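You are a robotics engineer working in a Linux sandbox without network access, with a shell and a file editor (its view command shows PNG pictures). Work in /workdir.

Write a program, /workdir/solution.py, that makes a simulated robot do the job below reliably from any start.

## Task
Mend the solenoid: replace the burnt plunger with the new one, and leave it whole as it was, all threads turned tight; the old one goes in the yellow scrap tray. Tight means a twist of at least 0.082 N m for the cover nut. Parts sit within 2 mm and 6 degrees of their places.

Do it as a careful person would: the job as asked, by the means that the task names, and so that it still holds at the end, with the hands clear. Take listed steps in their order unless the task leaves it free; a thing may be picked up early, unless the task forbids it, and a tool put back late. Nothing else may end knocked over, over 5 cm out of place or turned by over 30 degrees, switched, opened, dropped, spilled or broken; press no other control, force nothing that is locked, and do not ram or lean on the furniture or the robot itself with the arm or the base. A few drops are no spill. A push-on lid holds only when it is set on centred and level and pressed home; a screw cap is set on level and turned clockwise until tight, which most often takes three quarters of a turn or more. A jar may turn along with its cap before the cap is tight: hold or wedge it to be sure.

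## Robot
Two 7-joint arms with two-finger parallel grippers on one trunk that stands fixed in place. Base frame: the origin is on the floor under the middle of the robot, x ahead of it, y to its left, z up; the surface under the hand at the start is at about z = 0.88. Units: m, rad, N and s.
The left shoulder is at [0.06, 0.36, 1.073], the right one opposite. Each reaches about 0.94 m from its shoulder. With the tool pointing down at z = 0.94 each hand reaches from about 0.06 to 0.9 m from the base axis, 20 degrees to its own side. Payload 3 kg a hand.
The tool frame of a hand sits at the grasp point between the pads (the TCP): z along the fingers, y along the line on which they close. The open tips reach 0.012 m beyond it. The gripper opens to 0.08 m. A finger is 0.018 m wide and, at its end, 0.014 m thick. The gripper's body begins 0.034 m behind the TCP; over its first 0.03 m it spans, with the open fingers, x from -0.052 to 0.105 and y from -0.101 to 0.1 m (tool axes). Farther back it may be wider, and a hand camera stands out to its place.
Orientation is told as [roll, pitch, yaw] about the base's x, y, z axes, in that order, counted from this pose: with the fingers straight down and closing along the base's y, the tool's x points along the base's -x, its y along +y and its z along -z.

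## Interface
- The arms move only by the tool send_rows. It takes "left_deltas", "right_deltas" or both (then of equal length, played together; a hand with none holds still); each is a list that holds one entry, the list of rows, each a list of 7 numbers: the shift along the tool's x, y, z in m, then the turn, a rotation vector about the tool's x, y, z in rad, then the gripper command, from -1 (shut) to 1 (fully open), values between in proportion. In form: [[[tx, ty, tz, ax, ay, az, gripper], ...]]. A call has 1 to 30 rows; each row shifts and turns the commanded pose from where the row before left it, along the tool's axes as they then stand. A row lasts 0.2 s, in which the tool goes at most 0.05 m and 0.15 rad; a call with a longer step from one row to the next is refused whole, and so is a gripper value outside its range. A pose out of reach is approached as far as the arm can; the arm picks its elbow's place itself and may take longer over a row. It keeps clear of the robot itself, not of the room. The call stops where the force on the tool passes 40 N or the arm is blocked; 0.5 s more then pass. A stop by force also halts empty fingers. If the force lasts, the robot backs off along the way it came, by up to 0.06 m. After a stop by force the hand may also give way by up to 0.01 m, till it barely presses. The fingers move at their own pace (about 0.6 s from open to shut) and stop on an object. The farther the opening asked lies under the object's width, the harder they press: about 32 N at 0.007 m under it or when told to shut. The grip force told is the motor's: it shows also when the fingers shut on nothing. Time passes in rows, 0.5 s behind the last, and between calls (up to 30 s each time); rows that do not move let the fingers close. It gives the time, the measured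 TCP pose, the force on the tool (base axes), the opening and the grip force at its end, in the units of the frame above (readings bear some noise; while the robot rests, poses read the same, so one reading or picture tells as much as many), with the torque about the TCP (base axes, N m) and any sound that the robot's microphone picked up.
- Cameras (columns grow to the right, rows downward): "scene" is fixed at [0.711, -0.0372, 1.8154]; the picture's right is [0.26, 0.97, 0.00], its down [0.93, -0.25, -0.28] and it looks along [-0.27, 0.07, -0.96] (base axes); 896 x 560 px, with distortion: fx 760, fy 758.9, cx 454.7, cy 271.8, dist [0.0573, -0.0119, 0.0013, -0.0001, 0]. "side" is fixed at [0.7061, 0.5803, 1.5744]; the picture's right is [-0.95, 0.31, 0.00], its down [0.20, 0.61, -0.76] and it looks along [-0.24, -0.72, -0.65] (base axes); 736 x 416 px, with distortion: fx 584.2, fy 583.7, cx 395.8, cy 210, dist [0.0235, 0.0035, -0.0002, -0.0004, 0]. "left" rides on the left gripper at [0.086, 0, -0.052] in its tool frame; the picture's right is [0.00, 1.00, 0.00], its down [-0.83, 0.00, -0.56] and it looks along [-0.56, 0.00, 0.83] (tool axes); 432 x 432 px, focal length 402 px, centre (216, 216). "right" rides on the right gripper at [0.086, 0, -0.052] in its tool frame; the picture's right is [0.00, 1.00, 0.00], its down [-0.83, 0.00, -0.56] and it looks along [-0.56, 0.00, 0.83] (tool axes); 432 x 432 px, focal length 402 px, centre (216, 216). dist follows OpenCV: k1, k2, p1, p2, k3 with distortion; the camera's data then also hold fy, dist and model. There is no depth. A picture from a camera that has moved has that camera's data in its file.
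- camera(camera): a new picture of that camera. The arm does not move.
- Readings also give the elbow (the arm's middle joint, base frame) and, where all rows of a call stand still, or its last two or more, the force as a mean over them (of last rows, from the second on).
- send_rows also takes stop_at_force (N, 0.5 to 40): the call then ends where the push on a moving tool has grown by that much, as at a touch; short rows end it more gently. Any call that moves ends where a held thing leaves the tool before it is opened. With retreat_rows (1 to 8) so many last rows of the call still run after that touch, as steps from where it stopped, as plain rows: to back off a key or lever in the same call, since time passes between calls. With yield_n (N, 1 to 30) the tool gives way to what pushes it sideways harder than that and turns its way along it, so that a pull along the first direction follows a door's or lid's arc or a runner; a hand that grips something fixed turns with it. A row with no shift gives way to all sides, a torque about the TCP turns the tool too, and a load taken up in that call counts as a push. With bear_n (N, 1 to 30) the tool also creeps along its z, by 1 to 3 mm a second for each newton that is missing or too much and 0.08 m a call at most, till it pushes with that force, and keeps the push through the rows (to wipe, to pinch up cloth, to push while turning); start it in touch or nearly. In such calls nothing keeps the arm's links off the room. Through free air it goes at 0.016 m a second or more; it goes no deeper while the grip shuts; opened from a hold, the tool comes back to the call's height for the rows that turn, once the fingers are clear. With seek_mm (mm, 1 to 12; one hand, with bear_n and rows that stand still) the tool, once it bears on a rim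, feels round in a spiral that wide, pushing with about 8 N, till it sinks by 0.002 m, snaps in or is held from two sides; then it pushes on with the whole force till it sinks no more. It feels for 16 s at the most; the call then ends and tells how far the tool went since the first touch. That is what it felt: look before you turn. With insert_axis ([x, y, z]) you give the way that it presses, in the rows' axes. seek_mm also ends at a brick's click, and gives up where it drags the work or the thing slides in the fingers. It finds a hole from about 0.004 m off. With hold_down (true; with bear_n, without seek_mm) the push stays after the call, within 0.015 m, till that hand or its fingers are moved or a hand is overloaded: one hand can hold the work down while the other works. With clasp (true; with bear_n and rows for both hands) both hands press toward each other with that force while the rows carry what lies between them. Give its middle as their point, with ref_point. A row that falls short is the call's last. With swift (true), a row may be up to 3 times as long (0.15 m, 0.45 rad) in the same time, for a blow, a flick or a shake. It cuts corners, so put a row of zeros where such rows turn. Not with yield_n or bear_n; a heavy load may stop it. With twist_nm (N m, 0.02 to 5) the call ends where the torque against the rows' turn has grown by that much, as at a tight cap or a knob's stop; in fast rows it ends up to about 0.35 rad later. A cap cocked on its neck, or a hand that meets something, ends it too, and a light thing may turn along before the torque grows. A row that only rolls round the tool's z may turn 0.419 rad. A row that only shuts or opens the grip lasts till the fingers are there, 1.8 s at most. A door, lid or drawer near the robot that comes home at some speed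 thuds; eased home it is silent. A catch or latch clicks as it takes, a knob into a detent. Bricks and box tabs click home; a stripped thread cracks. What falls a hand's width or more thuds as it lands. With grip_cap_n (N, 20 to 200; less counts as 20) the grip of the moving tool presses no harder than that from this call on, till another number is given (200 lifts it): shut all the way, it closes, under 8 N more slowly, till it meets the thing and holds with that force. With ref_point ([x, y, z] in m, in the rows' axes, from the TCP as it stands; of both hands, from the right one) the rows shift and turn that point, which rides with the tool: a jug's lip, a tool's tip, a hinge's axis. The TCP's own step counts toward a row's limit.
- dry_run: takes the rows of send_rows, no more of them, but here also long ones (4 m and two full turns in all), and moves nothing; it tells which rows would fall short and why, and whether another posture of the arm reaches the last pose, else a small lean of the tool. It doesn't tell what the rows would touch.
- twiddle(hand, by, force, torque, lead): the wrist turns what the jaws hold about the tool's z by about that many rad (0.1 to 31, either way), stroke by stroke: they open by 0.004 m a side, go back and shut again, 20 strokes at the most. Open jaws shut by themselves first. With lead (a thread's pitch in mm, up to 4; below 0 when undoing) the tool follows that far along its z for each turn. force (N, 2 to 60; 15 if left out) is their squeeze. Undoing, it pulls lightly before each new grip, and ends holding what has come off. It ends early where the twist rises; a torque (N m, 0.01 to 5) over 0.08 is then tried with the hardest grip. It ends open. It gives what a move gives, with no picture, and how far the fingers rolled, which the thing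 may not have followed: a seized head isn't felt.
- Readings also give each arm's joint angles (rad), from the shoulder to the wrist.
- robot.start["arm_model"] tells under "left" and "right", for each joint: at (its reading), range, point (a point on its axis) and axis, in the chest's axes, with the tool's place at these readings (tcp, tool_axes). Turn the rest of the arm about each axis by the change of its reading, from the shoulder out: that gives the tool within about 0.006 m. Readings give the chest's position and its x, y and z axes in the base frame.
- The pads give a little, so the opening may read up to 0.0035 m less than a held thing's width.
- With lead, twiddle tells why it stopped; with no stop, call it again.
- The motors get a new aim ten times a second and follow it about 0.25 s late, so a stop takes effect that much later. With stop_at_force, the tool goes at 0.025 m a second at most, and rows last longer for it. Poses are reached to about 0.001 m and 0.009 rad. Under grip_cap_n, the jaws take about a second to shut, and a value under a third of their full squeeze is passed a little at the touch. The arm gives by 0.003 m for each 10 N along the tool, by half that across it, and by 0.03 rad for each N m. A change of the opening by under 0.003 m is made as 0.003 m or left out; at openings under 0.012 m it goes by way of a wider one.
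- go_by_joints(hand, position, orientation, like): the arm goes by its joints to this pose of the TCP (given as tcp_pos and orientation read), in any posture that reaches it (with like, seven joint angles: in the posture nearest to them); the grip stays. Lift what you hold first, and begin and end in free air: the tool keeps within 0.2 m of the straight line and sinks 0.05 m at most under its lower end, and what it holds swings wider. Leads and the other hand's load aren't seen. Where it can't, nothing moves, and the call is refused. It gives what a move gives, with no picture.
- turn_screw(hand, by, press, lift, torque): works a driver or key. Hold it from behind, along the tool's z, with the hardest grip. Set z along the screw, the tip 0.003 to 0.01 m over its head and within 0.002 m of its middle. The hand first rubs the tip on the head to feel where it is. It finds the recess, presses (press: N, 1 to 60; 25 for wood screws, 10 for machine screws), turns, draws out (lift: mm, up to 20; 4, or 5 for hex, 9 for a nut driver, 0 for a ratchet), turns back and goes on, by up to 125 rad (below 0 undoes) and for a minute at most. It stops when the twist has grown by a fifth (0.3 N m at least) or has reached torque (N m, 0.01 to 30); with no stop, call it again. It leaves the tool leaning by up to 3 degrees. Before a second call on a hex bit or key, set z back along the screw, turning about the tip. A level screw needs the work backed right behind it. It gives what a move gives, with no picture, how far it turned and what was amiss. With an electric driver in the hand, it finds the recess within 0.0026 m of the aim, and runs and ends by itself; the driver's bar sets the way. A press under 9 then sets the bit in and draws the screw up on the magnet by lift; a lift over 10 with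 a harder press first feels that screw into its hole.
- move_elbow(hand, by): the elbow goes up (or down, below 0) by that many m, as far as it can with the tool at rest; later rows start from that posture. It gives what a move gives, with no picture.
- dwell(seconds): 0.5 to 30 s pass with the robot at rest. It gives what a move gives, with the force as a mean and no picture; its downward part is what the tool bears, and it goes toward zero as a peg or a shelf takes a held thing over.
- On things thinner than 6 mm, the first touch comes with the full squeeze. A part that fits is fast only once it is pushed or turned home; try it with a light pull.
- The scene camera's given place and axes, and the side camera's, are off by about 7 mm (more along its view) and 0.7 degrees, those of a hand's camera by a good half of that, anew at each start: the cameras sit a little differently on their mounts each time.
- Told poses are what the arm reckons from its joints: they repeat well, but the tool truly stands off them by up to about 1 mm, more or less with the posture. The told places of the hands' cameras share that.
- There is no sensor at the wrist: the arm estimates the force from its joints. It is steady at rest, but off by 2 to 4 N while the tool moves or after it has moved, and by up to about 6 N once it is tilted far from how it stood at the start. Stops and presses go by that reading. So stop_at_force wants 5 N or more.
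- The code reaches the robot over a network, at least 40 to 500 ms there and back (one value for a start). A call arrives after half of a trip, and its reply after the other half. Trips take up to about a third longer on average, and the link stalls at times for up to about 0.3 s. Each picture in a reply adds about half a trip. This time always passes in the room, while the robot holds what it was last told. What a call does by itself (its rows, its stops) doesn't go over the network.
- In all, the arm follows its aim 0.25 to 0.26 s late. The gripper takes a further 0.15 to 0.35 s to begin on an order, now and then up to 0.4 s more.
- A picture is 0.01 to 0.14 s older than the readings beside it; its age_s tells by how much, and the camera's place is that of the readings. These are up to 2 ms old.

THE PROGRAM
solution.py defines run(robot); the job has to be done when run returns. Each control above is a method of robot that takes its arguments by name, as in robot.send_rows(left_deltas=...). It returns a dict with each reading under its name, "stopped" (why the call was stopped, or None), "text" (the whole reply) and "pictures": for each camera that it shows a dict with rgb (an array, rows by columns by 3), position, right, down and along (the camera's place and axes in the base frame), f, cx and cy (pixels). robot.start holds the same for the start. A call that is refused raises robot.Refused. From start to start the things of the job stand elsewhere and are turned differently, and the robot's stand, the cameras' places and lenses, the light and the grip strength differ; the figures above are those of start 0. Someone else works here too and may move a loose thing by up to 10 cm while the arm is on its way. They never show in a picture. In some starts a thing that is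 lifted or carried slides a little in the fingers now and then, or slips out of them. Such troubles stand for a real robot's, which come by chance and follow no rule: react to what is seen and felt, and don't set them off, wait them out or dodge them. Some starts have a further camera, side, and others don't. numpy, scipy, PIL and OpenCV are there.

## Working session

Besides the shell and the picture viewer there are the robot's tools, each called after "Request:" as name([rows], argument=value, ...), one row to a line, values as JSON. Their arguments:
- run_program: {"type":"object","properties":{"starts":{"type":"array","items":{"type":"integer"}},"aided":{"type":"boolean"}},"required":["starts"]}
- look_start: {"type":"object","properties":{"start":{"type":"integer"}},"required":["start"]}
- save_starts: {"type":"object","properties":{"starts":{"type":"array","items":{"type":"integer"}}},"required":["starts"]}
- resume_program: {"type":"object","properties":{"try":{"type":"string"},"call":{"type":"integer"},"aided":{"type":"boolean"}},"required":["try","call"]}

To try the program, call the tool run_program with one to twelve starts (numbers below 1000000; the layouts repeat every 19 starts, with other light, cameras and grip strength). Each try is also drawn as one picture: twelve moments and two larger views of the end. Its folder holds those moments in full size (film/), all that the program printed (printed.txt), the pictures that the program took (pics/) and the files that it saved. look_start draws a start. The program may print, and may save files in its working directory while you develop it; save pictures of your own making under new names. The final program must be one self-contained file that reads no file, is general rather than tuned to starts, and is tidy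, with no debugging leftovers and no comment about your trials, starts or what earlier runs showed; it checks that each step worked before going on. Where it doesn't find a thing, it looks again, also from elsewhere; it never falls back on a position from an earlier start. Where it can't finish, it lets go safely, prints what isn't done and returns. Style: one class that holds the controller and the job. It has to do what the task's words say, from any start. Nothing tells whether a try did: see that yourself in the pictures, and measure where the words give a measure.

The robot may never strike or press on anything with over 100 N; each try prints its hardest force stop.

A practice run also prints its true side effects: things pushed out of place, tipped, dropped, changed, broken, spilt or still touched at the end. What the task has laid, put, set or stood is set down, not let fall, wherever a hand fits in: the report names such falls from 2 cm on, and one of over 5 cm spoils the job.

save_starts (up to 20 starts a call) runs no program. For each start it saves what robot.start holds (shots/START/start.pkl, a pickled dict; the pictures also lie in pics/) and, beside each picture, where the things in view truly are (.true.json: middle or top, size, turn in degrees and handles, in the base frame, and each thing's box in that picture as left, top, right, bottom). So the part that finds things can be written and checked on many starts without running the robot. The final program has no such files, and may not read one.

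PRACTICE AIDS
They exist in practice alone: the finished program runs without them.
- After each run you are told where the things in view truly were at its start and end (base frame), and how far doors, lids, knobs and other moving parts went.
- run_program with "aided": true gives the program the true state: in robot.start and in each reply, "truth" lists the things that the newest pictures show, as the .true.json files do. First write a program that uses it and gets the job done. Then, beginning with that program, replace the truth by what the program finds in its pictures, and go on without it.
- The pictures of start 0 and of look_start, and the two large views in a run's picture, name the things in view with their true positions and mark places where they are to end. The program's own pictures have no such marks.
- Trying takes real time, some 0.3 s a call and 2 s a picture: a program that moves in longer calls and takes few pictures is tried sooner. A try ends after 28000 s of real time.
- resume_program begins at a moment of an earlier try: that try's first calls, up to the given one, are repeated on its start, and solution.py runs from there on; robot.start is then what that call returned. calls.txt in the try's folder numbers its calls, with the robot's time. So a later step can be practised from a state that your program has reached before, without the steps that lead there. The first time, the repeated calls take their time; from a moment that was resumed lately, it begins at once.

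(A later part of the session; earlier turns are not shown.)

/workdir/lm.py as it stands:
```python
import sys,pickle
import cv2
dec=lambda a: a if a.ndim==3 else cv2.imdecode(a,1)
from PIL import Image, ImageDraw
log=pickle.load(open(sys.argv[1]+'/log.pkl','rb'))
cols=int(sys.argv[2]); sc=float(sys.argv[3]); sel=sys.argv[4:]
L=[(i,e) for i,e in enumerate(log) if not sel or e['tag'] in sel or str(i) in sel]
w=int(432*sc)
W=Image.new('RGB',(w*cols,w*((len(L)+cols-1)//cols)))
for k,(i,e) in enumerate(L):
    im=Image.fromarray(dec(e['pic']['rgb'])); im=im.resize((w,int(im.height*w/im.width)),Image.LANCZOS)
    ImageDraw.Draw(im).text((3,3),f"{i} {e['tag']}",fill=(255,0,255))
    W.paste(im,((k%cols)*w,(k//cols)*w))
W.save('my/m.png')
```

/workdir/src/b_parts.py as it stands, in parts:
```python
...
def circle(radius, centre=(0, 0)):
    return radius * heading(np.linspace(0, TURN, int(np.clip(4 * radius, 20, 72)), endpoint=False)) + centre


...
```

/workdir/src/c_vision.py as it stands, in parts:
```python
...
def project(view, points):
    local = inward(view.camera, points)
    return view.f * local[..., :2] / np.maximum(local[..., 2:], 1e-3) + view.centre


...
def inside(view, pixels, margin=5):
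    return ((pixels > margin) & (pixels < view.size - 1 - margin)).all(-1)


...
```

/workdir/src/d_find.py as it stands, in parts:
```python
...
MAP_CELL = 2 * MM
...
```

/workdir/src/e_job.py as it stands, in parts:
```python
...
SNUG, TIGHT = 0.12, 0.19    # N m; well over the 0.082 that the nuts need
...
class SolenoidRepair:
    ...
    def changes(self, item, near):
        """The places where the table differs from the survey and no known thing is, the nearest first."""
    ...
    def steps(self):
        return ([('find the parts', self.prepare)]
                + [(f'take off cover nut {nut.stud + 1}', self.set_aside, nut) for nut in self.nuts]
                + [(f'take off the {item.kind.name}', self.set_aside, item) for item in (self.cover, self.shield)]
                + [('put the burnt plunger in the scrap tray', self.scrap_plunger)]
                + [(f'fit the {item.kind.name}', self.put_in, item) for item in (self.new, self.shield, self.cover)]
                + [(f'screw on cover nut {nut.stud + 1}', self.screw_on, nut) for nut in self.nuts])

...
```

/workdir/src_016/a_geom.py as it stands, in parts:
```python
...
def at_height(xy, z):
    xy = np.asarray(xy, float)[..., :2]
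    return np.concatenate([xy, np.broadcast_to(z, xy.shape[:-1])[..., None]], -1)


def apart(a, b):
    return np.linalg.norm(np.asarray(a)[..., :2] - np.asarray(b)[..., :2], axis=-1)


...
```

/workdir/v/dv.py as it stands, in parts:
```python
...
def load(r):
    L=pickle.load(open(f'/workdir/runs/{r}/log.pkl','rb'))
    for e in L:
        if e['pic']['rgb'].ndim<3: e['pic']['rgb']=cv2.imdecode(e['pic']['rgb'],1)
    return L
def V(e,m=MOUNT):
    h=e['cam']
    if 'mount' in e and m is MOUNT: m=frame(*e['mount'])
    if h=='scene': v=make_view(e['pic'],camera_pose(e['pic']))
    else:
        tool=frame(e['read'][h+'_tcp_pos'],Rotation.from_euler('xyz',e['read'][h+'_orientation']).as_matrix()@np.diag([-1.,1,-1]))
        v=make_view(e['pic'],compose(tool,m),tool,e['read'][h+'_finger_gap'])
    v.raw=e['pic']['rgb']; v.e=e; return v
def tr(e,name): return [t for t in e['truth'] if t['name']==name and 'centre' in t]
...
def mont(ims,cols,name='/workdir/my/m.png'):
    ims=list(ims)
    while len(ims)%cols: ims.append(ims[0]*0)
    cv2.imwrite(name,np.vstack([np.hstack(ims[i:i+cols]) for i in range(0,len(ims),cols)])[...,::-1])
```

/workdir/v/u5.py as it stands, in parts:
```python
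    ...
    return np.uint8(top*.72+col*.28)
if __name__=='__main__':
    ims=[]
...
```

```bash
cd /workdir; cat > v/t1.py <<'E'
exec(open('/workdir/v/dv.py').read())
for r in ['018_start8','018_start17','018_start2']:
    L=load(r); print(r)
    e0=[e for e in L if e['truth'] and tr(e,'solenoid body')][0]
    print([ (t['name'],t.get('yaw')) for t in e0['truth']])
    for i,e in enumerate(L):
        if e['tag'].startswith('screw on') and e['truth']:
            print(i,e['tag'][-1],e['call'],round(e['read']['left_grip_force'],1),[(t['name'][-8:],t.get('yaw'),round(t['centre'][2],4)) for t in e['truth'] if 'centre' in t and ('nut' in t['name'] and t['centre'][2]>.95 or 'body' in t['name'])])
E
python v/t1.py | cut -c1-200 | awk 'NR<75'
```

```text
018_start8
[('solenoid body', -27.0), ('new plunger', 17.0), ('cover seal', -27.0), ('solenoid cover', -27.0), ('cover nut', -27.0), ('cover nut', -27.0), ('cover nut', -27.0), ('yellow scrap tray', -65.0)]
80 1 341 0.1 [('oid body', -23.0, 0.927)]
81 1 343 0.1 [('oid body', -23.0, 0.927)]
82 1 347 23.0 [('oid body', -23.0, 0.927)]
83 1 351 23.1 [('oid body', -23.0, 0.927), ('over nut', 125.0, 1.03)]
84 1 354 23.6 [('oid body', -23.0, 0.927), ('over nut', 125.0, 0.994)]
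85 1 363 0.0 [('oid body', -24.0, 0.927), ('over nut', 6.0, 0.97)]
86 1 372 0.1 [('oid body', -24.0, 0.927), ('over nut', -54.0, 0.969)]
87 1 376 0.0 [('oid body', -24.0, 0.927), ('over nut', -114.0, 0.968)]
88 1 380 0.1 [('oid body', -25.0, 0.927), ('over nut', -175.0, 0.967)]
89 1 384 0.1 [('oid body', -24.0, 0.927), ('over nut', -115.0, 0.966)]
90 1 388 0.1 [('oid body', -25.0, 0.927), ('over nut', -174.0, 0.966)]
91 1 392 0.1 [('oid body', -25.0, 0.927), ('over nut', 126.0, 0.965)]
92 1 399 0.0 [('oid body', -24.0, 0.927), ('over nut', 104.0, 0.965)]
93 2 402 0.1 [('oid body', -24.0, 0.927), ('over nut', 104.0, 0.965)]
94 2 404 0.1 [('oid body', -24.0, 0.927), ('over nut', 104.0, 0.965)]
95 2 408 23.0 [('oid body', -24.0, 0.927), ('over nut', 104.0, 0.965)]
96 2 412 23.2 [('oid body', -24.0, 0.927), ('over nut', 104.0, 0.965), ('over nut', 127.0, 1.031)]
97 2 415 22.6 [('oid body', -24.0, 0.927), ('over nut', 104.0, 0.965), ('over nut', 127.0, 0.994)]
98 2 424 0.1 [('oid body', -24.0, 0.927), ('over nut', 104.0, 0.965), ('over nut', 5.0, 0.97)]
99 2 433 0.0 [('oid body', -25.0, 0.927), ('over nut', 104.0, 0.965), ('over nut', -55.0, 0.969)]
100 2 437 0.1 [('oid body', -25.0, 0.927), ('over nut', 103.0, 0.965), ('over nut', -116.0, 0.968)]
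101 2 441 0.1 [('oid body', -26.0, 0.927), ('over nut', 103.0, 0.965), ('over nut', -177.0, 0.967)]
102 2 445 0.0 [('oid body', -26.0, 0.927), ('over nut', 102.0, 0.965), ('over nut', -117.0, 0.966)]
103 2 449 0.2 [('oid body', -26.0, 0.927), ('over nut', 102.0, 0.965), ('over nut', -177.0, 0.966)]
104 2 453 0.1 [('oid body', -26.0, 0.927), ('over nut', 102.0, 0.965), ('over nut', 124.0, 0.965)]
105 2 463 0.1 [('oid body', -27.0, 0.927), ('over nut', 102.0, 0.965), ('over nut', 102.0, 0.965)]
106 2 466 0.0 [('oid body', -27.0, 0.927), ('over nut', 102.0, 0.965), ('over nut', 102.0, 0.965)]
107 2 478 0.1 [('oid body', -29.0, 0.927), ('over nut', 100.0, 0.965), ('over nut', 100.0, 0.965)]
108 2 481 0.0 [('oid body', -29.0, 0.927), ('over nut', 100.0, 0.965), ('over nut', 100.0, 0.965)]
109 2 493 0.0 [('oid body', -29.0, 0.927), ('over nut', 100.0, 0.965), ('over nut', 98.0, 0.965)]
110 2 496 0.1 [('oid body', -29.0, 0.927), ('over nut', 100.0, 0.965), ('over nut', 98.0, 0.965)]
111 2 508 0.0 [('oid body', -32.0, 0.927), ('over nut', 97.0, 0.965), ('over nut', 94.0, 0.965)]
112 2 511 0.1 [('oid body', -32.0, 0.927), ('over nut', 97.0, 0.965), ('over nut', 94.0, 0.965)]
113 2 523 0.1 [('oid body', -32.0, 0.927), ('over nut', 96.0, 0.965), ('over nut', 94.0, 0.965)]
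114 2 526 0.0 [('oid body', -32.0, 0.927), ('over nut', 96.0, 0.965), ('over nut', 94.0, 0.965)]
018_start17
[('solenoid body', -132.0), ('new plunger', 119.0), ('cover seal', -132.0), ('solenoid cover', -132.0), ('cover nut', -132.0), ('cover nut', -132.0), ('cover nut', -132.0), ('yellow scrap tray', -148.
78 1 319 0.1 [('oid body', -129.0, 0.927), ('haft nut', -115.0, 1.026)]
79 1 321 0.1 [('oid body', -129.0, 0.927), ('haft nut', -115.0, 1.026)]
80 1 325 20.8 [('oid body', -129.0, 0.927), ('haft nut', -115.0, 1.026)]
81 1 329 21.5 [('oid body', -129.0, 0.927), ('over nut', 19.0, 1.029), ('haft nut', -115.0, 1.026)]
82 1 332 21.1 [('oid body', -129.0, 0.927), ('over nut', 19.0, 0.993), ('haft nut', -115.0, 1.026)]
83 1 341 0.1 [('oid body', -129.0, 0.927), ('over nut', -99.0, 0.97), ('haft nut', -115.0, 1.026)]
84 1 350 0.1 [('oid body', -130.0, 0.927), ('over nut', -160.0, 0.969), ('haft nut', -115.0, 1.026)]
85 1 354 0.0 [('oid body', -130.0, 0.927), ('over nut', 140.0, 0.968), ('haft nut', -115.0, 1.026)]
86 1 358 0.2 [('oid body', -130.0, 0.927), ('over nut', 80.0, 0.967), ('haft nut', -115.0, 1.026)]
87 1 362 0.0 [('oid body', -130.0, 0.927), ('over nut', 139.0, 0.966), ('haft nut', -115.0, 1.026)]
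88 1 366 0.0 [('oid body', -130.0, 0.927), ('over nut', 80.0, 0.966), ('haft nut', -115.0, 1.026)]
89 1 370 0.0 [('oid body', -130.0, 0.927), ('over nut', 20.0, 0.965), ('haft nut', -115.0, 1.026)]
90 1 377 0.1 [('oid body', -130.0, 0.927), ('over nut', -1.0, 0.965), ('haft nut', -115.0, 1.026)]
91 2 380 0.0 [('oid body', -130.0, 0.927), ('over nut', -1.0, 0.965), ('haft nut', -115.0, 1.026)]
92 2 382 0.1 [('oid body', -130.0, 0.927), ('over nut', -1.0, 0.965), ('haft nut', -115.0, 1.026)]
93 2 386 20.9 [('oid body', -130.0, 0.927), ('over nut', -1.0, 0.965), ('haft nut', -115.0, 1.026)]
94 2 390 20.7 [('oid body', -130.0, 0.927), ('over nut', -1.0, 0.965), ('over nut', 19.0, 1.03), ('haft nut', -115.0, 1.026)]
95 2 393 21.1 [('oid body', -130.0, 0.927), ('over nut', -1.0, 0.965), ('over nut', 20.0, 0.994), ('haft nut', -115.0, 1.026)]
96 2 402 0.0 [('oid body', -130.0, 0.927), ('over nut', -1.0, 0.965), ('over nut', -100.0, 0.97)]
97 2 411 0.1 [('oid body', -130.0, 0.927), ('over nut', -1.0, 0.965), ('over nut', -160.0, 0.969)]
98 2 415 0.1 [('oid body', -130.0, 0.927), ('over nut', -1.0, 0.965), ('over nut', 141.0, 0.968)]
99 2 419 0.0 [('oid body', -130.0, 0.927), ('over nut', -1.0, 0.965), ('over nut', 81.0, 0.967)]
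100 2 423 0.2 [('oid body', -130.0, 0.927), ('over nut', -1.0, 0.965), ('over nut', 140.0, 0.966)]
101 2 427 0.0 [('oid body', -130.0, 0.927), ('over nut', -1.0, 0.965), ('over nut', 80.0, 0.966)]
102 2 431 0.0 [('oid body', -130.0, 0.927), ('over nut', -1.0, 0.965), ('over nut', 20.0, 0.965)]
103 2 441 0.1 [('oid body', -130.0, 0.927), ('over nut', -1.0, 0.965), ('over nut', -1.0, 0.965), ('haft nut', -115.0, 1.026)]
104 2 444 0.1 [('oid body', -130.0, 0.927), ('over nut', -1.0, 0.965), ('over nut', -1.0, 0.965), ('haft nut', -115.0, 1.026)]
105 2 456 0.0 [('oid body', -130.0, 0.927), ('over nut', -1.0, 0.965), ('over nut', -2.0, 0.965), ('haft nut', -115.0, 1.026)]
106 2 459 0.1 [('oid body', -130.0, 0.927), ('over nut', -1.0, 0.965), ('over nut', -2.0, 0.965), ('haft nut', -115.0, 1.026)]
107 2 471 0.1 [('oid body', -130.0, 0.927), ('over nut', -1.0, 0.965), ('over nut', -3.0, 0.965), ('haft nut', -115.0, 1.026)]
108 2 474 0.0 [('oid body', -130.0, 0.927), ('over nut', -1.0, 0.965), ('over nut', -3.0, 0.965), ('haft nut', -115.0, 1.026)]
109 2 486 0.0 [('oid body', -129.0, 0.927), ('over nut', 0.0, 0.965), ('over nut', -3.0, 0.965), ('haft nut', -115.0, 1.026)]
110 2 489 0.0 [('oid body', -129.0, 0.927), ('over nut', 0.0, 0.965), ('over nut', -3.0, 0.965), ('haft nut', -115.0, 1.026)]
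111 2 501 0.1 [('oid body', -130.0, 0.927), ('over nut', 0.0, 0.965), ('over nut', -4.0, 0.965), ('haft nut', -115.0, 1.026)]
112 2 504 0.0 [('oid body', -130.0, 0.927), ('over nut', 0.0, 0.965), ('over nut', -4.0, 0.965), ('haft nut', -115.0, 1.026)]
```

```bash
cd /workdir; for s in 2 4 6 8 9 10 17 18; do echo -n "$s: "; grep pull runs/018_start$s/trace.txt | awk '{printf "%s/%s ", $5,$6}'; echo; done; echo; echo == 5; grep -n "" runs/018_start5/trace.txt | awk -F: '/STEP fit the new/{f=1} f' | cut -c1-170 | head -70
```

```text
2: 1.6/0.0116 1.8/0.0116 1.9/0.0116 0.0/0.0116 0.0/0.0116 0.0/0.0116 
4: 1.8/0.0115 2.0/0.0115 1.9/0.0115 0.1/0.0115 0.1/0.0115 0.0/0.0115 
6: 2.0/0.0115 1.9/0.0115 2.6/0.0115 0.0/0.0115 0.1/0.0115 0.1/0.0115 
8: 2.2/0.0116 1.2/0.0116 0.9/0.0116 1.9/0.0116 1.2/0.0116 2.1/0.0116 0.0/0.0116 0.0/0.0116 
9: 1.9/0.0113 2.2/0.0113 2.1/0.0113 0.1/0.0113 0.0/0.0113 0.0/0.0113 
10: 2.0/0.0113 1.9/0.0113 1.8/0.0113 0.0/0.0113 0.0/0.0113 0.1/0.0113 
17: 2.0/0.0115 1.9/0.0115 1.9/0.0115 0.0/0.0115 0.0/0.0115 
18: 1.7/0.0114 1.9/0.0114 1.3/0.0114 0.0/0.0114 0.1/0.0114 0.0/0.0114 

== 5
59: 586 c243 p55 STEP fit the new plunger
60: 589 c246 p56 see new plunger 1.0 [ 3.79  3.46 -0.1 ]
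61: 592 c248 p57 see new plunger None None
62: 592 c248 p57 SETBACK the new plunger is no longer under the hand
63: 595 c251 p58 see new plunger None None
64: 595 c251 p58 SEARCH new plunger
65: 603 c258 p61 changes [[ 0.44  0.04  0.88]
66: [ 0.44  0.09  0.88]
67: [ 0.44 -0.    0.88]
68: [ 0.44 -0.06  0.88]
69: [ 0.44 -0.04  0.88]
70: [ 0.52  0.16  0.88]
71: [ 0.52  0.02  0.88]
72: [ 0.53  0.03  0.88]
73: [ 0.56 -0.14  0.88]
74: [ 0.59 -0.13  0.88]
75: [ 0.61  0.16  0.88]
76: [ 0.62 -0.09  0.88]
77: [ 0.65 -0.1   0.88]
78: [ 0.65  0.07  0.88]
79: [ 0.8   0.07  0.88]
80: [ 0.8   0.04  0.88]
81: [ 0.83  0.02  0.88]
82: [ 0.84  0.06  0.88]
83: [ 0.87  0.07  0.88]
84: [ 0.89  0.07  0.88]]
85: 611 c264 p64 examine [0.52 0.16 0.88] [0.53 0.2  0.89] 1.32 0.134
86: 623 c270 p67 examine [0.61 0.16 0.88] [0.64 0.16 0.89] 1.32 0.1573
87: 634 c276 p70 examine [0.44 0.09 0.88] [0.48 0.12 0.89] 1.32 0.1262
88: 646 c282 p73 examine [0.53 0.03 0.88] [0.52 0.03 0.89] 1.32 0.1315
89: 661 c292 p76 examine [0.44 0.04 0.88] [0.48 0.02 0.89] 1.32 0.0905
90: 673 c298 p79 examine [0.65 0.07 0.88] [0.6  0.06 0.89] 1.32 0.1464
91: 687 c306 p82 examine [ 0.44 -0.    0.88] [ 0.49 -0.01  0.89] 1.32 0.1421
92: 701 c314 p85 examine [ 0.44 -0.04  0.88] [ 0.49 -0.02  0.89] 1.32 0.1403
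93: 715 c322 p88 examine [ 0.44 -0.06  0.88] [ 0.49 -0.04  0.89] 1.32 0.1493
94: 726 c328 p91 examine [ 0.62 -0.09  0.88] [ 0.61 -0.09  0.89] 1.32 0.1752
95: 738 c334 p94 examine [ 0.65 -0.1   0.88] [ 0.61 -0.09  0.89] 1.32 0.1874
96: 749 c340 p97 examine [ 0.59 -0.13  0.88] [ 0.59 -0.12  0.88] 0.0 0.3706
97: 754 c342 p98 see new plunger None None
98: 754 c342 p98 SEARCH new plunger
99: 763 c349 p101 changes [[ 0.44 -0.06  0.88]
100: [ 0.52  0.03  0.88]
101: [ 0.54  0.11  0.88]
102: [ 0.53  0.02  0.88]
103: [ 0.6  -0.14  0.88]
104: [ 0.56  0.02  0.88]
105: [ 0.63 -0.19  0.88]
106: [ 0.6   0.15  0.88]
107: [ 0.62 -0.08  0.88]
108: [ 0.65  0.07  0.88]
109: [ 0.65 -0.09  0.88]
110: [ 0.65 -0.12  0.88]
111: [ 0.79  0.07  0.88]
112: [ 0.82 -0.09  0.88]
113: [ 0.83 -0.15  0.88]
114: [ 0.84 -0.1   0.88]
115: [ 0.85 -0.16  0.88]
116: [ 0.85 -0.08  0.88]]
117: 770 c355 p104 examine [ 0.6  -0.14  0.88] [ 0.59 -0.12  0.88] 0.0 0.3789
118: 775 c357 p105 see new plunger None None
119: 775 c357 p105 SEARCH new plunger
120: 784 c364 p108 changes [[ 0.52  0.04  0.88]
121: [ 0.53  0.02  0.88]
122: [ 0.54  0.11  0.88]
123: [ 0.56 -0.15  0.88]
124: [ 0.6  -0.14  0.88]
125: [ 0.62 -0.2   0.88]
126: [ 0.65  0.07  0.88]
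127: [ 0.66 -0.16  0.88]
128: [ 0.66 -0.14  0.88]
```

```bash
cd /workdir; python lm.py runs/018_start5 4 0.75 56 57 58 59 60 61 62 64 96 97 98 99; cat > v/t2.py <<'E'
exec(open('/workdir/v/dv.py').read())
r=sys.argv[1]; L=load(r); names=sys.argv[2].split(',')
for i in map(int,sys.argv[3:]):
    e=L[i]; print(i,e['call'],np.round(e['read']['left_tcp_pos'],3),round(e['read']['left_finger_gap'],4),[(t['name'],t['centre'],t.get('yaw'),t.get('foot_top_z'),t.get('tilt')) for t in (e['truth'] or []) if 'centre' in t and any(n in t['name'] for n in names)])
E
python v/t2.py 018_start5 "new pl,burnt,body" 0 55 56 57 58 59 60 61 62 64 97
```

```text
0 3 [0.4  0.45 1.25] 0.08 [('solenoid body', [0.655, 0.128, 0.927], -63.0, [0.88, 0.974], 0), ('new plunger', [0.524, 0.142, 0.911], 175.0, [0.88, 0.942], 0)]
55 243 [ 0.59 -0.12  1.  ] 0.0228 [('solenoid body', [0.659, 0.128, 0.927], -58.0, [0.88, 0.974], 0), ('new plunger', [0.524, 0.142, 0.911], 175.0, [0.88, 0.942], 0), ('burnt plunger', [0.592, -0.12, 0.915], -71.0, [0.884, 0.946], 0)]
56 246 [0.52 0.14 1.04] 0.0228 [('solenoid body', [0.659, 0.128, 0.927], -58.0, [0.88, 0.974], 0), ('new plunger', [0.524, 0.142, 0.911], 175.0, [0.88, 0.942], 0), ('burnt plunger', [0.592, -0.12, 0.915], -71.0, [0.884, 0.946], 0)]
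57 248 [0.52 0.14 0.99] 0.0228 [('solenoid body', [0.659, 0.128, 0.927], -58.0, [0.88, 0.974], 0), ('new plunger', [0.497, 0.204, 0.897], -163.0, [0.865, 0.93], 75)]
58 251 [0.52 0.14 1.04] 0.0228 [('solenoid body', [0.659, 0.128, 0.927], -58.0, [0.88, 0.974], 0), ('new plunger', [0.497, 0.204, 0.897], -163.0, [0.865, 0.93], 75)]
59 253 [0.52 0.14 1.04] 0.0228 [('solenoid body', [0.659, 0.128, 0.927], -58.0, [0.88, 0.974], 0), ('new plunger', [0.497, 0.204, 0.897], -163.0, [0.865, 0.93], 75)]
60 255 [0.53 0.17 1.1 ] 0.0228 [('solenoid body', [0.659, 0.128, 0.927], -58.0, [0.88, 0.974], 0), ('new plunger', [0.497, 0.204, 0.897], -163.0, [0.865, 0.93], 75)]
61 258 [0.56 0.07 1.16] 0.08 [('solenoid body', [0.659, 0.128, 0.927], -58.0, [0.88, 0.974], 0), ('new plunger', [0.497, 0.204, 0.897], -163.0, [0.865, 0.93], 75), ('burnt plunger', [0.592, -0.12, 0.915], -71.0, [0.884, 0.946], 0)]
62 260 [0.5  0.15 1.04] 0.08 [('solenoid body', [0.659, 0.128, 0.927], -58.0, [0.88, 0.974], 0), ('new plunger', [0.497, 0.204, 0.897], -163.0, [0.865, 0.93], 75)]
64 264 [0.52 0.19 1.04] 0.08 [('solenoid body', [0.659, 0.128, 0.927], -58.0, [0.88, 0.974], 0), ('new plunger', [0.497, 0.204, 0.897], -163.0, [0.865, 0.93], 75), ('burnt plunger', [0.592, -0.12, 0.915], -71.0, [0.884, 0.946], 0)]
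97 340 [ 0.6  -0.11  1.04] 0.08 [('solenoid body', [0.659, 0.128, 0.927], -58.0, [0.88, 0.974], 0), ('new plunger', [0.497, 0.204, 0.897], -163.0, [0.865, 0.93], 75), ('burnt plunger', [0.592, -0.12, 0.915], -71.0, [0.884, 0.946], 0)]
```

View /workdir/my/m.png

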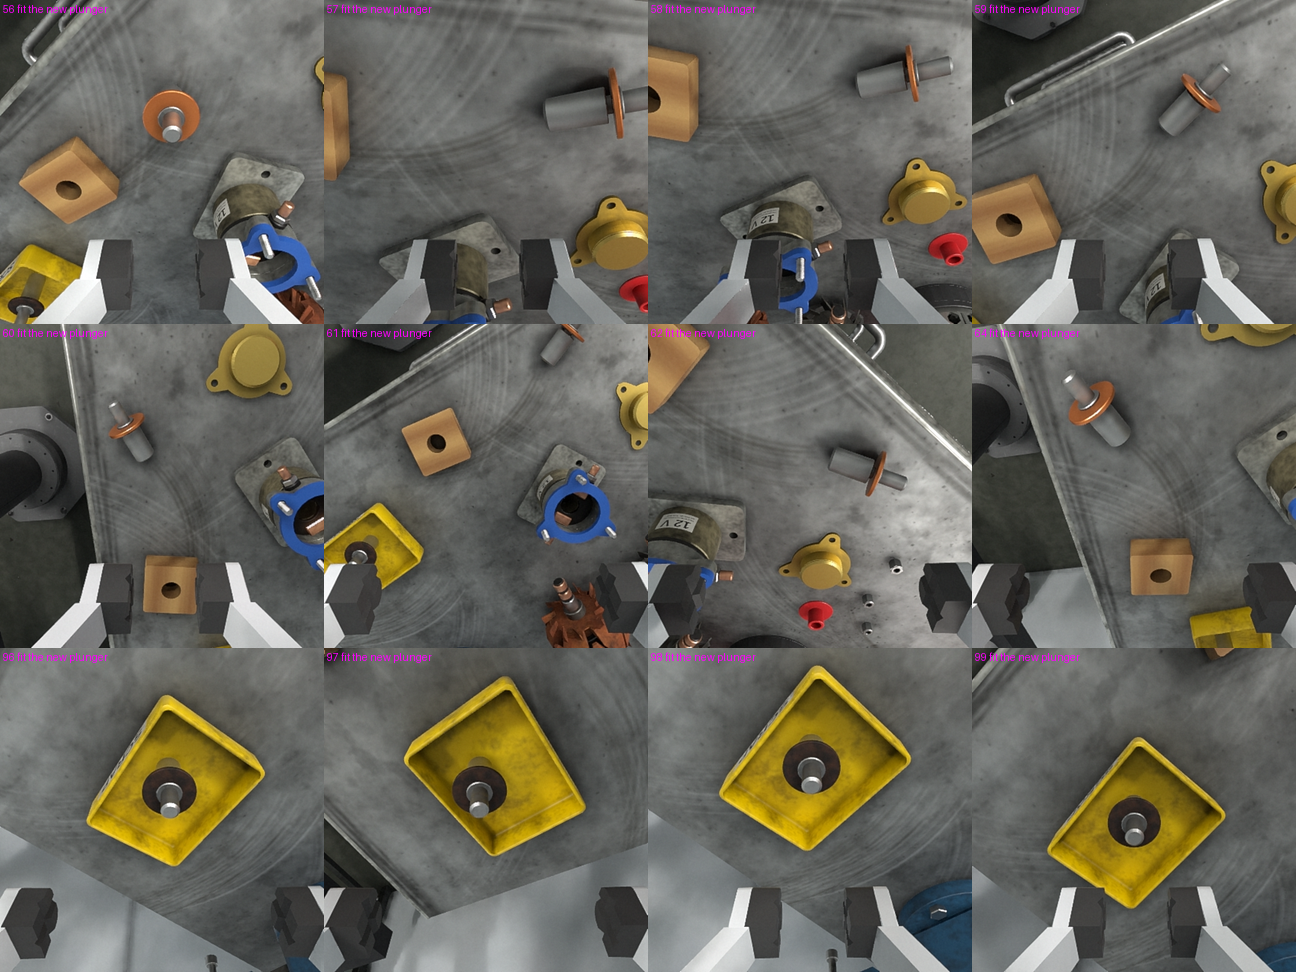

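```bash
cd /workdir; echo == 7; grep -vE "^ \[" runs/018_start7/trace.txt | awk '/STEP take off the cover$/{f=1} f' | cut -c1-150 | grep -vE "see solenoid" | head -50; echo == 16;  grep -vE "^ \[" runs/018_start16/trace.txt | awk '/STEP take off the arc/{f=1} f' | cut -c1-150 | grep -vE "see solenoid" | head -50;  echo == 10;  grep -B4 -A6 SETBACK runs/018_start10/trace.txt | cut -c1-150
```

```text
== 7
 535 c183 p43 STEP take off the cover
 547 c191 p45 take out cover 0.0642
 553 c195 p45 STOP stopped in row 4 (left hand): the held thing left the tool; the commanded pose is now the measured one
 553 c195 p45 SETBACK the cover slipped out of the fingers
 556 c197 p45 SEARCH cover
 561 c201 p47 STEP take off the arc shield
 571 c208 p49 take out arc shield 1.4737
 586 c214 p49 set down arc shield [-0.01  0.08 -0.75] False 0.0
 590 c217 p50 see arc shield 1.0 [-0.15  0.51 -0.58]
 590 c217 p50 STEP put the burnt plunger in the scrap tray
 602 c225 p52 take out burnt plunger -0.6369
 609 c230 p53 see scrap tray 0.6439 [ 5.48 -8.45 -1.53]
 610 c232 p54 see scrap tray 0.8088 [-0.37  0.12  0.08]
 620 c236 p55 over tray 1.0
 623 c239 p56 STEP fit the new plunger
 627 c242 p57 see new plunger 1.0 [ 3.06 -9.41 -0.3 ]
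 629 c244 p58 see new plunger 1.0 [ 0.09  0.41 -0.21]
 632 c246 p59 see new plunger None None
 632 c246 p59 SETBACK the new plunger is no longer under the hand
 636 c249 p60 see new plunger None None
 636 c249 p60 SEARCH new plunger
 644 c255 p63 see new plunger 1.0 [ 0.16 -1.06 -0.58]
 647 c257 p64 see new plunger 0.9888 [ 0.33  0.05 -0.87]
 652 c261 p65 held new plunger by far view [ 0.19  0.   65.38] close [ 0.47 -0.24 64.92] 0.9032 0.0113
 661 c268 p67 hold [ 0.35 -0.48] -0.0001 0.871 0.0113
 661 c268 p67 studs [ 0.29 -0.05 -0.  ] -0.0037 43
 670 c272 p67 PECK new plunger 0 [ 0.44 -0.11] z 26.3
 673 c275 p68 home new plunger [ 0.03  0.06 -1.31] 0.8667
 673 c275 p68 STEP fit the arc shield
 676 c278 p69 see arc shield 1.0 [ 0.21 -0.77  0.58]
 682 c280 p70 see arc shield 1.0 [-0.22  0.72 -0.67]
 686 c284 p71 held arc shield by far view [-0.53  0.   22.99] close [-0.24  0.28 22.34] 1.0 0.0182
 695 c291 p73 hold [ 0.23 -0.2 ] 0.0 1.0 0.0182
 695 c291 p73 studs [ 0.34 -0.04  0.  ] -0.0849 35
 702 c295 p73 PECK arc shield 0 [0.46 0.07] z 68.7
 705 c298 p74 home arc shield [ 0.76 -0.28 -1.07] 0.9756
 705 c298 p74 STEP fit the cover
 708 c301 p75 see cover 0.7545 [ 0.38 -4.47  3.36]
 714 c303 p75 SETBACK the cover is no longer under the hand
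 717 c306 p76 see cover 0.7321 [ 0.68  0.41 -1.79]
 722 c308 p76 SETBACK the cover is no longer under the hand
 725 c311 p77 see cover 0.7315 [ 0.25 -0.23 -0.02]
 730 c313 p77 SETBACK the cover is no longer under the hand
 733 c316 p78 see cover 0.783 [ 0.13  0.09 -0.03]
 738 c318 p78 SETBACK the cover is no longer under the hand
 741 c321 p79 see cover 0.7358 [ 0.26  0.13 -0.32]
 746 c323 p79 SETBACK the cover is no longer under the hand
 749 c326 p80 see cover 0.7455 [-0.2   0.05  0.18]
 754 c328 p80 SETBACK the cover is no longer under the hand
 754 c328 p80 FAIL it went wrong at every try
== 16
 603 c212 p50 STEP take off the arc shield
 617 c220 p52 take out arc shield 1.0192
 628 c225 p52 STOP stopped in row 16 (left hand): the held thing left the tool; the commanded pose is now the measured one
 628 c225 p52 SETBACK the arc shield slipped out of the fingers
 632 c227 p52 SEARCH arc shield
 669 c255 p65 STEP put the burnt plunger in the scrap tray
 680 c262 p67 take out burnt plunger -0.3257
 689 c267 p68 see scrap tray 0.7945 [ 2.87 -2.12 -0.87]
 700 c271 p69 over tray 1.0
 704 c274 p70 STEP fit the new plunger
 709 c277 p71 see new plunger 1.0 [ 1.22 -1.3  -0.15]
 713 c279 p72 see new plunger 0.9773 [ 0.3   0.13 -0.91]
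 718 c283 p73 held new plunger by far view [ 0.54  0.   64.93] close [ 0.92 -0.13 64.62] 0.871 0.0112
 728 c290 p75 hold [-0.04  0.02] -0.0 0.8871 0.0112
 728 c290 p75 studs [-0.18 -0.52 -0.  ] 0.0464 43
 737 c294 p75 PECK new plunger 0 [-0.24  0.14] z 27.9
 741 c297 p76 home new plunger [ 0.3  -0.99 -1.62] 1.0
 741 c297 p76 STEP fit the arc shield
 745 c300 p77 see arc shield None None
 745 c300 p77 SEARCH arc shield
 787 c330 p91 see arc shield None None
 787 c330 p91 SEARCH arc shield
 815 c348 p99 see arc shield None None
 815 c348 p99 SEARCH arc shield
 840 c366 p107 see arc shield None None
 840 c366 p107 SEARCH arc shield
 849 c374 p110 see arc shield None None
 849 c374 p110 SEARCH arc shield
 873 c392 p118 see arc shield None None
 873 c392 p118 SEARCH arc shield
 914 c422 p132 see arc shield None None
 914 c422 p132 SEARCH arc shield
 941 c440 p140 see arc shield None None
 941 c440 p140 SEARCH arc shield
 984 c470 p154 see arc shield None None
 984 c470 p154 SEARCH arc shield
1010 c488 p162 see arc shield None None
1010 c488 p162 SEARCH arc shield
1036 c506 p170 see arc shield None None
1036 c506 p170 SEARCH arc shield
1062 c524 p178 see arc shield None None
1062 c524 p178 SEARCH arc shield
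1069 c530 p180 FAIL the arc shield is not seen twice in one place
== 10
 466 c160 p41 see solenoid 0.7928 [ 0.86 -0.   -0.15]
 488 c164 p42 see solenoid 0.7928 [-0.11 -0.73  0.2 ]
 495 c167 p43 see solenoid 0.8017 [-0.08 -0.45 -0.6 ]
 500 c171 p43 pull 1.8 0.0113
 513 c178 p43 SETBACK something is in the way of the cover nut
 528 c182 p43 set down cover nut [-0.05 -0.02 -0.83] False 0.0
 531 c185 p44 see nut 0.8754 [-0.58  0.62  0.  ]
 531 c185 p44 STEP take off the cover
 535 c188 p45 see solenoid 0.881 [0.79 2.22 0.96]
 538 c191 p46 see solenoid 0.8136 [-0.73 -1.64 -0.47]
 542 c193 p46 take out cover -1.0037
--
 568 c205 p48 see solenoid 0.905 [-0.07 -0.21  0.21]
 571 c208 p49 see solenoid 0.9269 [ 0.05  0.29 -0.48]
 574 c210 p49 take out arc shield 1.1636
 588 c215 p49 STOP stopped in row 18 (left hand): the held thing left the tool; the commanded pose is now the measured one
 588 c215 p49 SETBACK the arc shield slipped out of the fingers
 591 c217 p49 SEARCH arc shield
 594 c219 p50 STEP put the burnt plunger in the scrap tray
 597 c221 p51 see solenoid 0.9367 [ 0.53 -0.17  0.31]
 600 c224 p52 see solenoid 0.9816 [-0.55  0.64  0.02]
 604 c226 p52 take out burnt plunger -0.3704
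 613 c231 p53 see scrap tray 0.6957 [ 7.96 -4.86 -0.78]
```

```bash
cd /workdir; python lm.py runs/018_start7 4 0.7 45 46 47 75; cp my/m.png my/a.png;  python lm.py runs/018_start16 4 0.7 53 54 77 78; cp my/m.png my/b.png; python lm.py runs/018_start10 4 0.7 44 50 76 77; cp my/m.png my/c.png; python - <<'E'
import cv2,numpy as np
cv2.imwrite('/workdir/my/m.png',np.vstack([cv2.imread(f'/workdir/my/{n}.png') for n in 'abc']))
E
python v/t2.py 018_start7 "solenoid cover,body" 45 46 47 75; python v/t2.py 018_start16 "shield,cover nut" 53 77;  python v/t2.py 018_start10 "shield,cover nut" 44 50; sed -n '190,197p' runs/018_start7/calls.txt; ls runs/018_start7 runs/018_start7/film
```

```text
45 189 [0.72 0.07 1.01] 0.0545 [('solenoid body', [0.724, 0.068, 0.927], -86.0, [0.88, 0.974], 0), ('solenoid cover', [0.726, 0.068, 0.966], -86.0, [0.957, 0.975], 0)]
46 199 [0.67 0.2  1.04] 0.004 [('solenoid body', [0.724, 0.068, 0.927], -86.0, [0.88, 0.974], 0), ('solenoid cover', [0.703, 0.147, 0.893], -51.0, [0.875, 0.912], 10)]
47 201 [0.68 0.22 1.11] 0.004 [('solenoid body', [0.724, 0.068, 0.927], -86.0, [0.88, 0.974], 0), ('solenoid cover', [0.703, 0.147, 0.893], -51.0, [0.875, 0.912], 10)]
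75 301 [0.7  0.14 1.04] 0.0551 [('solenoid body', [0.724, 0.068, 0.927], -86.0, [0.88, 0.974], 0), ('solenoid cover', [0.703, 0.147, 0.893], -51.0, [0.875, 0.912], 10)]
53 230 [0.77 0.31 1.03] 0.0041 [('arc shield', [0.795, 0.354, 0.896], -151.0, [0.879, 0.914], 21), ('cover nut', [0.739, 0.333, 0.885], 27.0, [0.88, 0.891], 0), ('cover nut', [0.789, 0.373, 0.885], 119.0, [0.88, 0.891], 0), ('cover nut', [0.329, -0.077, 0.885], -88.0, [0.88, 0.891], 0)]
77 300 [0.8  0.36 1.04] 0.0303 [('arc shield', [0.795, 0.354, 0.896], -151.0, [0.879, 0.914], 21), ('cover nut', [0.739, 0.333, 0.885], 27.0, [0.88, 0.891], 0), ('cover nut', [0.789, 0.373, 0.885], 119.0, [0.88, 0.891], 0), ('cover nut', [0.329, -0.077, 0.885], -88.0, [0.88, 0.891], 0)]
44 185 [0.65 0.34 0.95] 0.0234 [('cover nut', [0.646, 0.337, 0.885], 27.0, [0.88, 0.891], 0), ('cover nut', [0.706, 0.327, 0.885], 87.0, [0.88, 0.891], 0), ('cover nut', [0.577, 0.257, 0.885], -70.0, [0.88, 0.891], 0)]
50 219 [0.74 0.28 1.05] 0.0041 [('arc shield', [0.739, 0.288, 0.89], 117.0, [0.88, 0.9], 0), ('cover nut', [0.646, 0.337, 0.885], 27.0, [0.88, 0.891], 0), ('cover nut', [0.706, 0.327, 0.885], 87.0, [0.88, 0.891], 0), ('cover nut', [0.577, 0.257, 0.885], -70.0, [0.88, 0.891], 0)]
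190 544.6 s send_rows
191 546.8 s send_rows
192 548.1 s send_rows
193 550.1 s send_rows
194 551.5 s send_rows
195 553.1 s send_rows
196 554.7 s send_rows
197 555.6 s send_rows
runs/018_start7:
calls.txt
film
film.png
log.pkl
pics
printed.txt
solution.py
state.pkl
trace.txt

runs/018_start7/film:
00_0s.png
01_17s.png
02_44s.png
03_75s.png
04_115s.png
05_158s.png
06_200s.png
07_270s.png
08_354s.png
09_501s.png
10_620s.png
11_759s.png
```

View /workdir/my/m.png

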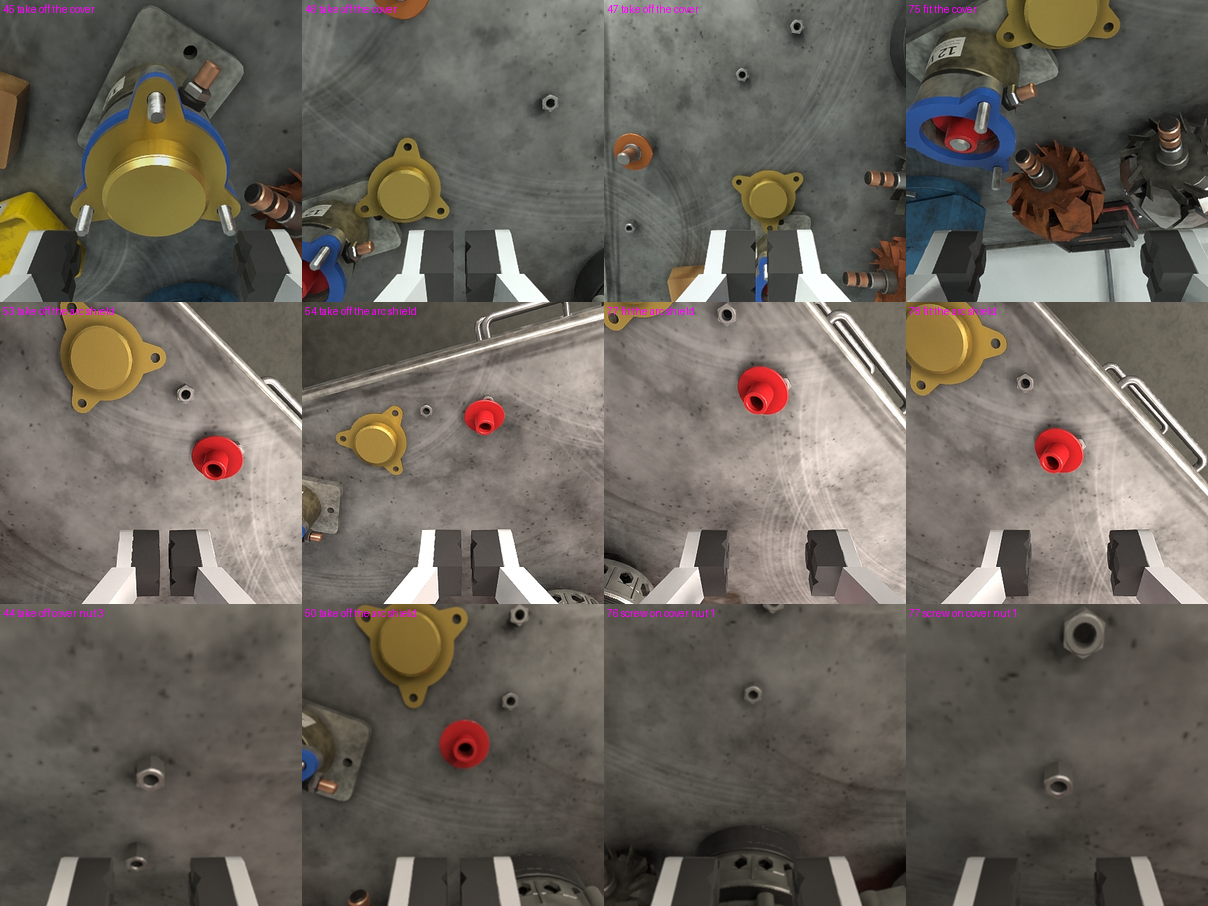

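```bash
cd /workdir
cat > v/t3.py <<'E'
exec(open('/workdir/v/dv.py').read())
def mapim(M,views):
    top=np.zeros((*M.room.shape,3),np.uint8); best=np.full(M.room.shape,9.)
    for v in views:
        px=project(v,M.cells); ok=inside(v,px); d=apart(M.cells,v.camera.t); ok&=d<best; best[ok]=d[ok]
        top[ok]=cv2.remap(v.raw,np.float32(px),None,cv2.INTER_LINEAR)[ok]
    col=np.zeros_like(top); col[M.heights>.15]=(255,0,0); col[(M.heights>.1)&(M.heights<.15)]=(255,128,0); col[(M.heights>.06)&(M.heights<.1)]=(255,255,0); col[(M.heights>.01)&(M.heights<.06)]=(0,255,255); col[M.room>0]=(0,255,0)
    return np.uint8(top*.75+col*.25)
def loadmap(r):
    S=pickle.load(open(f'/workdir/runs/{r}/state.pkl','rb')); m=S['map']
    marks=np.arange(500)*MAP_CELL
    cells=at_height(np.dstack(np.meshgrid(marks,marks,indexing='ij'))+m['corner'],S['table'])
    return Record(cells=cells,corner=m['corner'],room=np.float32(m['room']),heights=np.float32(m['heights'])),S
if __name__=='__main__':
    ims=[]
    for r in sys.argv[2:]:
        L=load(r); M,S=loadmap(r); vs=[V(e) for e in L if e['tag']=='find the parts' and e['cam']=='left' and e['read']['left_finger_gap']>.07]
        im=mapim(M,vs).copy()
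        for n,t,y in S['spots']:
            p=((t[:2]-M.corner)/MAP_CELL)[::-1]; cv2.circle(im,tuple(np.int32(p)),{'cover':23,'arc shield':10}.get(n,4),(255,0,255),1)
        im=im[40:460,20:480].copy(); cv2.putText(im,r,(5,15),0,.5,(255,255,255)); ims.append(im)
    mont(ims,int(sys.argv[1]))
E
python v/t3.py 3 018_start{3,16,17,7,5,10}
```

```text
(no output)
```

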